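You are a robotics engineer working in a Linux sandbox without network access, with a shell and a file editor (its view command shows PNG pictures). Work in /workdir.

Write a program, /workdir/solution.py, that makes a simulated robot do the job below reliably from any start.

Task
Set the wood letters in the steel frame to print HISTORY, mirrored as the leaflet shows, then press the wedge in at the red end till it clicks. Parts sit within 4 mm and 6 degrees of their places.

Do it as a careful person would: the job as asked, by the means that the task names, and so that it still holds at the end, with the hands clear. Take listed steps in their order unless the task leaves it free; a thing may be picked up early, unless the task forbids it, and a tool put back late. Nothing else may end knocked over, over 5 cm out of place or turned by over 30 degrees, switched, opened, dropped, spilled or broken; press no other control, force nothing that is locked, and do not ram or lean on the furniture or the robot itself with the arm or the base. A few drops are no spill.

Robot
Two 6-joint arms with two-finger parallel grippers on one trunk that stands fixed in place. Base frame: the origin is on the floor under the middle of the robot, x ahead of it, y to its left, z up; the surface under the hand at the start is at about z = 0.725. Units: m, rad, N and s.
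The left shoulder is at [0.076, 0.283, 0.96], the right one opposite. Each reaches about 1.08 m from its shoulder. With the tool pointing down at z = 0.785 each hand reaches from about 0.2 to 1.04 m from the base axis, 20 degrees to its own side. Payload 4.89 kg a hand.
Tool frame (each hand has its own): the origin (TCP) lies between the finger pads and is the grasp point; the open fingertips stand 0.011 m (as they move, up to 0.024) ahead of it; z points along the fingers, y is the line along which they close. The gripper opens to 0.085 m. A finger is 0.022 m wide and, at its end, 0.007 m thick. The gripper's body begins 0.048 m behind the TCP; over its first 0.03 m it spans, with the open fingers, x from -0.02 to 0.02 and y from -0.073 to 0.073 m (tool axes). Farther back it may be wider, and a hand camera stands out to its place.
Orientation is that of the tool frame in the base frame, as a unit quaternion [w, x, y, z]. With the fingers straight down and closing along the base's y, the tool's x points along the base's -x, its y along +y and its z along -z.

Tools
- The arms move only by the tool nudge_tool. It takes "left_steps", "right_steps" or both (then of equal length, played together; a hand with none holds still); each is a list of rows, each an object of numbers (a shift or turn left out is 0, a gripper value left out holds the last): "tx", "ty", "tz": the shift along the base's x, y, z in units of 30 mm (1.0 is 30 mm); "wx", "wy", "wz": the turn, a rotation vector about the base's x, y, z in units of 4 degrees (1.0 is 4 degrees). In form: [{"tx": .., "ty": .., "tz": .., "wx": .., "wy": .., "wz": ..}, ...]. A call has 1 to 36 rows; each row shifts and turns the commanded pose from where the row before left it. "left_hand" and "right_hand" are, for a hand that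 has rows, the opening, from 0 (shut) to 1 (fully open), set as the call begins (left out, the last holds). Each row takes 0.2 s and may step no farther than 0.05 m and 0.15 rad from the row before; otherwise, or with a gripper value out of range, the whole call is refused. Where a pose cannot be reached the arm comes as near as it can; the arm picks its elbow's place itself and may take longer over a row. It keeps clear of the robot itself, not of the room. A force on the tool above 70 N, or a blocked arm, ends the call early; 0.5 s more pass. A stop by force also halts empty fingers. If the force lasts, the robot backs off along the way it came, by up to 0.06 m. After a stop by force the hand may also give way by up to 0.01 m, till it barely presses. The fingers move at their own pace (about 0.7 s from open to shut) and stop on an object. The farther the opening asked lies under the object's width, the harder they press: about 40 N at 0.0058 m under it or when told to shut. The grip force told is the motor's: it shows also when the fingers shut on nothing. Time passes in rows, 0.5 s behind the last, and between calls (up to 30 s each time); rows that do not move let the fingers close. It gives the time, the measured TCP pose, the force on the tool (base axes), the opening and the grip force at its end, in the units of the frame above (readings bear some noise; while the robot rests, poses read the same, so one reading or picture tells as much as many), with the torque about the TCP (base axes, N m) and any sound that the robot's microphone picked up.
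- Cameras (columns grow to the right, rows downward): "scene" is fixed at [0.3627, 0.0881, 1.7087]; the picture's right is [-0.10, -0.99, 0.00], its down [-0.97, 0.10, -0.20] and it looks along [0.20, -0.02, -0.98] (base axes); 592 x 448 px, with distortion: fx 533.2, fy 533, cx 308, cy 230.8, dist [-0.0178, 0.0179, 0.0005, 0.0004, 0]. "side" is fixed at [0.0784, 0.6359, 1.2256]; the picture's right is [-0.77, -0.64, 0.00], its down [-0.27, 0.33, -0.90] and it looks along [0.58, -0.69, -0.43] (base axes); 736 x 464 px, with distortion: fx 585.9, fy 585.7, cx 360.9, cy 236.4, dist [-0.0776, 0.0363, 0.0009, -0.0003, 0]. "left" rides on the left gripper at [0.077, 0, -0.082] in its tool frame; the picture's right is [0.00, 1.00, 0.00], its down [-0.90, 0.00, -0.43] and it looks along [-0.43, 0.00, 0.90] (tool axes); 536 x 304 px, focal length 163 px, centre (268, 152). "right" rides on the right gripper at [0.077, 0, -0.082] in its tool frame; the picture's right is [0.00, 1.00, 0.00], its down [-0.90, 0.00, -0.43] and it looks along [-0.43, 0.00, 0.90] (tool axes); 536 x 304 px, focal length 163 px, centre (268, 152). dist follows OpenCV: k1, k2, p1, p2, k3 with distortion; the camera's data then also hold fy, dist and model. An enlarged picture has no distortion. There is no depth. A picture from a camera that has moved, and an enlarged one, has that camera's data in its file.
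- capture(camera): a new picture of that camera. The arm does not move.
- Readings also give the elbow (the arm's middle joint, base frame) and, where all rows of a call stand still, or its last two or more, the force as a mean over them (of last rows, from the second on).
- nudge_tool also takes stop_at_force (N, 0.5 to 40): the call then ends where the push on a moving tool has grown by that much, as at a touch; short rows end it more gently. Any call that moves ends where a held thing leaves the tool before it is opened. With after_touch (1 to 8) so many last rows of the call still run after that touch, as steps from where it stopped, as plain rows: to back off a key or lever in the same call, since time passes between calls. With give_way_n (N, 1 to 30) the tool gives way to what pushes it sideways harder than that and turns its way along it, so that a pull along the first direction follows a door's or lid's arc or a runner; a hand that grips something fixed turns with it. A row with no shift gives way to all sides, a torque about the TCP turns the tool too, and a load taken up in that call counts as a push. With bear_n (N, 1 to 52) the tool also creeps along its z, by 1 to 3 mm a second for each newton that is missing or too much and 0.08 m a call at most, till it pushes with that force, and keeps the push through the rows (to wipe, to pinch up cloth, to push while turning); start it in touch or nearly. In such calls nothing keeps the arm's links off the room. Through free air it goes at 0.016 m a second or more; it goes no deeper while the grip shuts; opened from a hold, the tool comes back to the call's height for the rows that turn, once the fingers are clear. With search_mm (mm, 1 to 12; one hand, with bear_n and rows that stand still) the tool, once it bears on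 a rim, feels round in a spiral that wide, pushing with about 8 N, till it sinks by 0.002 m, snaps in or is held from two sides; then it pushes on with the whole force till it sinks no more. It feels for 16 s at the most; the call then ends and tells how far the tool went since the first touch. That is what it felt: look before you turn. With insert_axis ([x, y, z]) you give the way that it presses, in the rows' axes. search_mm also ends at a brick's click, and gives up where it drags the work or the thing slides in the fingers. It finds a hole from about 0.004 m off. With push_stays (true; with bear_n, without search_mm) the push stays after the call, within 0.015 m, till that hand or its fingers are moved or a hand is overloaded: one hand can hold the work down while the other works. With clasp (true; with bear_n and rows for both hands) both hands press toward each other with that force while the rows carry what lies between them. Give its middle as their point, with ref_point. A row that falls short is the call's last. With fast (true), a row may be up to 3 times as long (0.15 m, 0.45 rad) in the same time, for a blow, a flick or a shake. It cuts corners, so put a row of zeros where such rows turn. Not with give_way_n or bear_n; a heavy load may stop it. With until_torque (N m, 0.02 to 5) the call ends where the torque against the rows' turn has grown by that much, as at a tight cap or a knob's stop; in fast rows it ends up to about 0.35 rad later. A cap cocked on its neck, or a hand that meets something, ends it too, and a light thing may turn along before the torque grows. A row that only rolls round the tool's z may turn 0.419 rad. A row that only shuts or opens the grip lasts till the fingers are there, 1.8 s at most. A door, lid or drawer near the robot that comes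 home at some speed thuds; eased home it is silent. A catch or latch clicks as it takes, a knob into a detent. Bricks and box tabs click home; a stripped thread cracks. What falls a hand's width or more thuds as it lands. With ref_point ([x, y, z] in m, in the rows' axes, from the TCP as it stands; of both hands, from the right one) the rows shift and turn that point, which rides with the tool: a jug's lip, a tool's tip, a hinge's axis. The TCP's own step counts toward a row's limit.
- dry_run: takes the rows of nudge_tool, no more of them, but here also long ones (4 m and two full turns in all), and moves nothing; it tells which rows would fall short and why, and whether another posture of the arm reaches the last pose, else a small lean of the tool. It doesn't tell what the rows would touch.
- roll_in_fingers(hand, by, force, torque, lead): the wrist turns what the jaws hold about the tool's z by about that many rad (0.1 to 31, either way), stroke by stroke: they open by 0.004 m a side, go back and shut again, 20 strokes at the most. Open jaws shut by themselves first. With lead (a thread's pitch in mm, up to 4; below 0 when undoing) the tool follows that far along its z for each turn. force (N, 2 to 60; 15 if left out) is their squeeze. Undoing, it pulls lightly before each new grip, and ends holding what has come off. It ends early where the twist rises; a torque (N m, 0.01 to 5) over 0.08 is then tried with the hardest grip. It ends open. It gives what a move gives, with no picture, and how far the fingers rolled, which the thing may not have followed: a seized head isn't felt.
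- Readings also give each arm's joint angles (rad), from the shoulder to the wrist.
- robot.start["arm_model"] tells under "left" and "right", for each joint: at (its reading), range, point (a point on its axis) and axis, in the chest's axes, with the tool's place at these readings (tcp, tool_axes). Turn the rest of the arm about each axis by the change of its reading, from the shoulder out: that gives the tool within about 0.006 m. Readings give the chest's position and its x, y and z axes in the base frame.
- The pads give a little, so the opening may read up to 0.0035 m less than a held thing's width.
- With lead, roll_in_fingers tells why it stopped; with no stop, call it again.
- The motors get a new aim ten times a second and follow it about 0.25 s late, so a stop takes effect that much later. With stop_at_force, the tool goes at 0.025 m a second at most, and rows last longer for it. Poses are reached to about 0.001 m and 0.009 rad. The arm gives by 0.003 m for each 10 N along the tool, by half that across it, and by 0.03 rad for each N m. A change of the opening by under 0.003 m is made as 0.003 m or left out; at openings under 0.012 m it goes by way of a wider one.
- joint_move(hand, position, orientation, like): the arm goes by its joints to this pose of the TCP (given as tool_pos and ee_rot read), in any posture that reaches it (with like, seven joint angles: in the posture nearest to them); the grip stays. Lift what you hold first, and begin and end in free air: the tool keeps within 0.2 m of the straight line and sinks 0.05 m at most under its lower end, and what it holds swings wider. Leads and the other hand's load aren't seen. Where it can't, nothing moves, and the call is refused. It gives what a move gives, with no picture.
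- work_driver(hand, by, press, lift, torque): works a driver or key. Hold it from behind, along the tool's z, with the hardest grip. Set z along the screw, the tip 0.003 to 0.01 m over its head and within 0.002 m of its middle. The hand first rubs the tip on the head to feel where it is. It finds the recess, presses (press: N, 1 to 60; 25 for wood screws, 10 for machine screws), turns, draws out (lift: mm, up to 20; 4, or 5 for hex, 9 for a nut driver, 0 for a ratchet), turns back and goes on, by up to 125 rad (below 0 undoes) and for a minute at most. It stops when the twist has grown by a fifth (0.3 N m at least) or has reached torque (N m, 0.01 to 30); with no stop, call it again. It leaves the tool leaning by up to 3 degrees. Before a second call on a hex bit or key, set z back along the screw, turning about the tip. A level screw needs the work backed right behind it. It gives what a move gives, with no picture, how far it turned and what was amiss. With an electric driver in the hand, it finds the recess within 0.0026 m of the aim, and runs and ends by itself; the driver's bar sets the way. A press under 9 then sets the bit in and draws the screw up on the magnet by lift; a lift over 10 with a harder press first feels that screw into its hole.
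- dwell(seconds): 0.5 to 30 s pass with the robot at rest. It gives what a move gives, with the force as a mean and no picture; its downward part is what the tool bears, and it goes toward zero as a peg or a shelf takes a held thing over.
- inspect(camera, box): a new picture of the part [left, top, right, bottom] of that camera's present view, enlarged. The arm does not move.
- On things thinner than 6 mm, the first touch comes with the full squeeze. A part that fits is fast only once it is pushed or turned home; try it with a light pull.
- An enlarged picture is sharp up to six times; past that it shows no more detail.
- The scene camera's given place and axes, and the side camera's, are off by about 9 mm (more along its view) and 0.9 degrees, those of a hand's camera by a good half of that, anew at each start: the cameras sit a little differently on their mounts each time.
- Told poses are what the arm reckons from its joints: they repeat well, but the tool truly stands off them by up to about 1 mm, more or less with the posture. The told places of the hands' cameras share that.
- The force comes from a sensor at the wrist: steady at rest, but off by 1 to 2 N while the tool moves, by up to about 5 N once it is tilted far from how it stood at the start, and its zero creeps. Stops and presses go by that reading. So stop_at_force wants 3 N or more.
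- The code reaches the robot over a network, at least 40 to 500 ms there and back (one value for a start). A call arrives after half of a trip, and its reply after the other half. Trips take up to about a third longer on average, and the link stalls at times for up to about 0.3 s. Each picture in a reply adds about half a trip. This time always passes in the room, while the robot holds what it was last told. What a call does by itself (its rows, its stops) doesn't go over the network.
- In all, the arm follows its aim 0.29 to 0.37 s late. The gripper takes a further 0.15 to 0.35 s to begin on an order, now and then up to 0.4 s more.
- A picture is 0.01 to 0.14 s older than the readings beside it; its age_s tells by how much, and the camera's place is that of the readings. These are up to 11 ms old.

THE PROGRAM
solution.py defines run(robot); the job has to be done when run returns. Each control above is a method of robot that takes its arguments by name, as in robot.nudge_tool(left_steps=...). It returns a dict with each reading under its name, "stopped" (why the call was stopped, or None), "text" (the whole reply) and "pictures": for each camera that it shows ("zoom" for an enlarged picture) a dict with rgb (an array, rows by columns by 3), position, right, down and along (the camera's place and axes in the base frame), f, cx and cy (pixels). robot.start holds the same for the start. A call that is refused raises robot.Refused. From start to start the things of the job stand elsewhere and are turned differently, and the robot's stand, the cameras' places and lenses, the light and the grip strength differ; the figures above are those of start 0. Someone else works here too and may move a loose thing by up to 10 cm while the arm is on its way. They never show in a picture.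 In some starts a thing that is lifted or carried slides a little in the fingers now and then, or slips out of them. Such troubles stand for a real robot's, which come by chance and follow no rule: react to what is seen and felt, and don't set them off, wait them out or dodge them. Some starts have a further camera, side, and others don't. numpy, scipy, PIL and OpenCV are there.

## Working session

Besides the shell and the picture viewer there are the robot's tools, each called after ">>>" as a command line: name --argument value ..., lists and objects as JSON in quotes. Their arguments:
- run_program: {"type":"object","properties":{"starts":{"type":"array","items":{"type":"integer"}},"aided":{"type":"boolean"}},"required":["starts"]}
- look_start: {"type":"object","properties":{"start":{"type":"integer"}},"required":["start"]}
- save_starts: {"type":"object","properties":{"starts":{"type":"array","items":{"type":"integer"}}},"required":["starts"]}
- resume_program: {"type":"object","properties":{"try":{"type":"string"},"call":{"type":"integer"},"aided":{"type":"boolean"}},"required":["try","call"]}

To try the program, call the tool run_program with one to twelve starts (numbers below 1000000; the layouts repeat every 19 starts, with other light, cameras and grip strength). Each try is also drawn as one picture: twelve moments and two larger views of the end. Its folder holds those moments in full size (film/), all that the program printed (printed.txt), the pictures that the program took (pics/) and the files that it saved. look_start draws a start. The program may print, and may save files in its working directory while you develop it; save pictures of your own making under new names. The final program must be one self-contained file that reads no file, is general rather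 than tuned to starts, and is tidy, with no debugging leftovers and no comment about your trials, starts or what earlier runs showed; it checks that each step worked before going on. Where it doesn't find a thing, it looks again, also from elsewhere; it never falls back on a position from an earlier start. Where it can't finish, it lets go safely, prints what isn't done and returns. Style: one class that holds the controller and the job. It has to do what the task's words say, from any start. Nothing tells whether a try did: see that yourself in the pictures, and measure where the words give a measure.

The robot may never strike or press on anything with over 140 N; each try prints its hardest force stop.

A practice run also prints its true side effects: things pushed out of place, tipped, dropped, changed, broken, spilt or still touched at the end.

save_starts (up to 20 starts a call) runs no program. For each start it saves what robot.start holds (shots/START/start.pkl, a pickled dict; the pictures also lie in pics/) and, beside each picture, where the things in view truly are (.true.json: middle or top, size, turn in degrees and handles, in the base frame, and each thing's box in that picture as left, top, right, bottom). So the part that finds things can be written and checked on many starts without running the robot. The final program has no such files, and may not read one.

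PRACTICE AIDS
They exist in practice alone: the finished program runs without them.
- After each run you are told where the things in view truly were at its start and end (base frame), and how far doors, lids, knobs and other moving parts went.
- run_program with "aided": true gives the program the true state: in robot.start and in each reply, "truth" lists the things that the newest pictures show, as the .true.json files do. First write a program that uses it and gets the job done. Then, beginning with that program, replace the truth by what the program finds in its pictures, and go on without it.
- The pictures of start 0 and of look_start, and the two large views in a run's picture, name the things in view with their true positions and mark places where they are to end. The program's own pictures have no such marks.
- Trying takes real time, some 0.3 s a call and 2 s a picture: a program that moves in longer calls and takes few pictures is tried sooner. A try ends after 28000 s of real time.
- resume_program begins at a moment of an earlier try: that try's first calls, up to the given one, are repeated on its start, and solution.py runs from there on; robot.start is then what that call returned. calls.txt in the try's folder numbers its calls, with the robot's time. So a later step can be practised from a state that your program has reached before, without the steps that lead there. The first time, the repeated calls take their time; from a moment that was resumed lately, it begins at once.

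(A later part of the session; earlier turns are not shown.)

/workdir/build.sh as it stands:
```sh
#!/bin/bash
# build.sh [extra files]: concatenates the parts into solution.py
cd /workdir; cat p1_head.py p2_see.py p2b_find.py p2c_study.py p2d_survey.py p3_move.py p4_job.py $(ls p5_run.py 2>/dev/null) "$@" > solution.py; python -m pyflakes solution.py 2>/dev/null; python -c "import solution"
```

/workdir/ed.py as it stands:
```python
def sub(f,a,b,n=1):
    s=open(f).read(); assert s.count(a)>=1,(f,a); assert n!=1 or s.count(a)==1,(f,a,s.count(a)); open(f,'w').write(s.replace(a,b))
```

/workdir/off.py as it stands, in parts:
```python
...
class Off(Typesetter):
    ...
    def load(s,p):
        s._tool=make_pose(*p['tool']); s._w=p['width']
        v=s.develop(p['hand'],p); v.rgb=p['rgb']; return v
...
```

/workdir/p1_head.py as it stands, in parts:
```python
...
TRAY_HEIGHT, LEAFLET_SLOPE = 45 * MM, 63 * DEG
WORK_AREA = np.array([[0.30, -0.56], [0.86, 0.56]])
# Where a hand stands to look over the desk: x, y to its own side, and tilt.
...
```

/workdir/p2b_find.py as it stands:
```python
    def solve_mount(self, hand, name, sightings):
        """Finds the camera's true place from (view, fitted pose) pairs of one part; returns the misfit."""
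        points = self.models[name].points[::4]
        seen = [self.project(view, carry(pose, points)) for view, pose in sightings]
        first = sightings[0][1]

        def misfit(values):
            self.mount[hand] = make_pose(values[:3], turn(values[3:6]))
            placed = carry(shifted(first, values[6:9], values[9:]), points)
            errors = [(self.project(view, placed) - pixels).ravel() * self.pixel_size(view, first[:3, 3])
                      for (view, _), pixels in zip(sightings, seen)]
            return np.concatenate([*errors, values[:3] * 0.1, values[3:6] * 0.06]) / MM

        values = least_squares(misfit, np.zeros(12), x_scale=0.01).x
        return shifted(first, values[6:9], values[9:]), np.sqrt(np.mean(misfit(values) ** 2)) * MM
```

```bash
cd /workdir && cat > e1.py <<'E'
import pickle, numpy as np, cv2
out=[]
for run,ids in (('034_start151',(75,76)),('034_start76',(2,3))):
    pics=pickle.load(open(f'runs/{run}/dev.pkl','rb'))[0]
    for i in ids:
        p=pics[i]; A=np.column_stack([p['right'],p['down'],p['along']])
        xs=np.arange(0.9,0.15,-0.002); ys=np.arange(0.6,-0.6,-0.002)
        P=np.dstack([*np.meshgrid(xs,ys,indexing='ij'),np.full((len(xs),len(ys)),0.725)])
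        s=(P-p['position'])@A; uv=np.array([p['cx'],p['cy']])+p['f']*s[...,:2]/s[...,2:]
        im=cv2.remap(p['rgb'],uv.astype(np.float32),None,cv2.INTER_LINEAR)
        for x in (0.2,0.25,0.3,0.36):
            r=int((0.9-x)/0.002); cv2.line(im,(0,r),(60,r),(255,255,0),1); cv2.putText(im,str(x),(62,r+4),0,0.4,(255,255,0))
        out.append(im)
cv2.imwrite('/tmp/a.png',np.vstack([np.hstack(out[:2]),np.hstack(out[2:])])[...,::-1])
E
python e1.py
```

```text
(no output)
```

View /tmp/a.png

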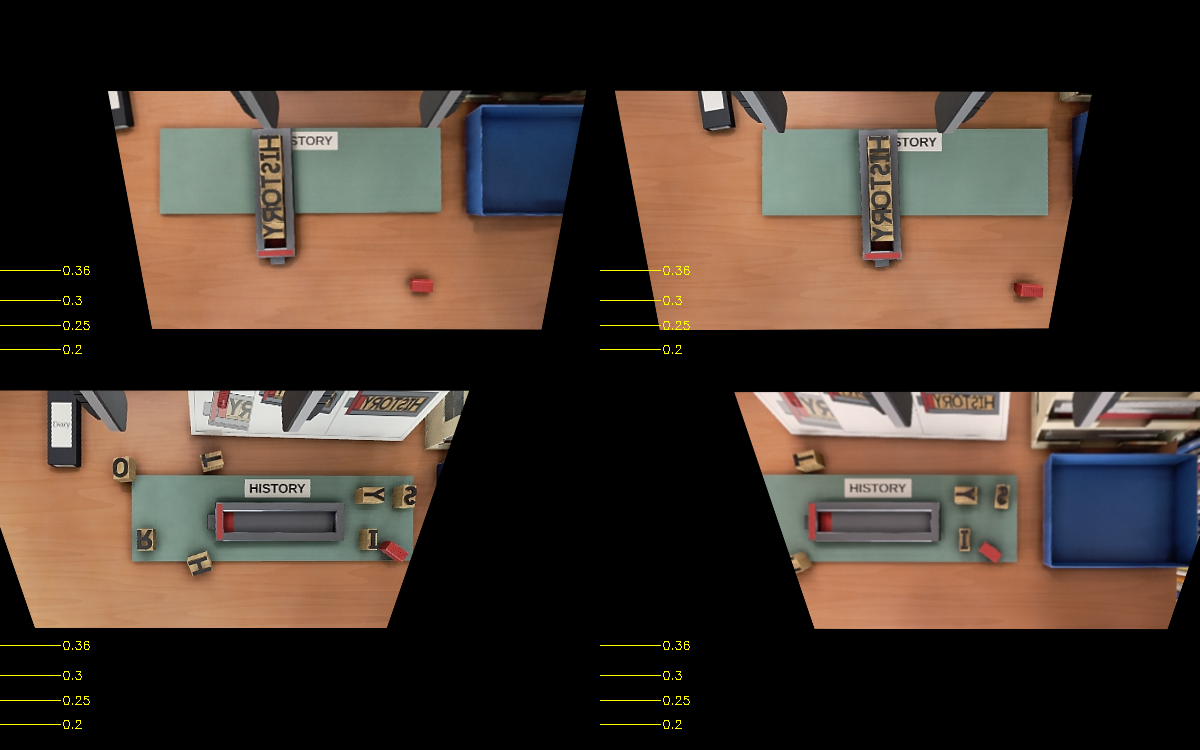

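```bash
cd /workdir && python - <<'E'
from ed import sub
sub('p1_head.py','WORK_AREA = np.array([[0.30, -0.56], [0.86, 0.56]])','WORK_AREA = np.array([[0.24, -0.56], [0.86, 0.56]])')
E
grep -n "WORK_AREA" p*.py; ./build.sh; wc -l solution.py; awk 'length>120' solution.py | wc -l; python -m pyflakes solution.py; grep -n "open(\|pickle\|truth\|import " solution.py; sed -n '/# ---.* fitting the models/,+2p' solution.py; grep -n "def solve_mount" -B4 solution.py; grep -n "searching the desk" -B4 solution.py
```

```text
p1_head.py:40:WORK_AREA = np.array([[0.24, -0.56], [0.86, 0.56]])
p2_see.py:99:        corners = np.array(rectangle(*WORK_AREA)) @ axes
p2_see.py:103:        seen = np.all((pixels > 0) & (pixels < view.size - 1) & (places > WORK_AREA[0]) & (places < WORK_AREA[1]), 2)
p2_see.py:224:        blur = max(0.4 * pixel / self.pixel_size(view, [*WORK_AREA.mean(0), height]), 0.3)
1401 solution.py
0
6:import re
7:from copy import copy
8:from functools import lru_cache
9:from itertools import product
10:from types import SimpleNamespace
12:import cv2
13:import numpy as np
14:from scipy.optimize import least_squares
15:from scipy.spatial.transform import Rotation
    # ---------------------------------------------------------------- fitting the models

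    def find_edges(self, name, view, pose, reach):
582-                    matches.append((score, name, pose @ make_pose((*-np.add(*shape[1:]) / 2, 0))))
583-                    cv2.circle(scores, (column, row), int(0.025 / pixel), 0, -1)
584-        return matches
585-
586:    def solve_mount(self, hand, name, sightings):
730-            self.calibrated.add(hand)
731-        else:
732-            self.mount[hand] = np.eye(4)
733-
734:    # ---------------------------------------------------------------- searching the desk
python3.13: No module named pyflakes
```

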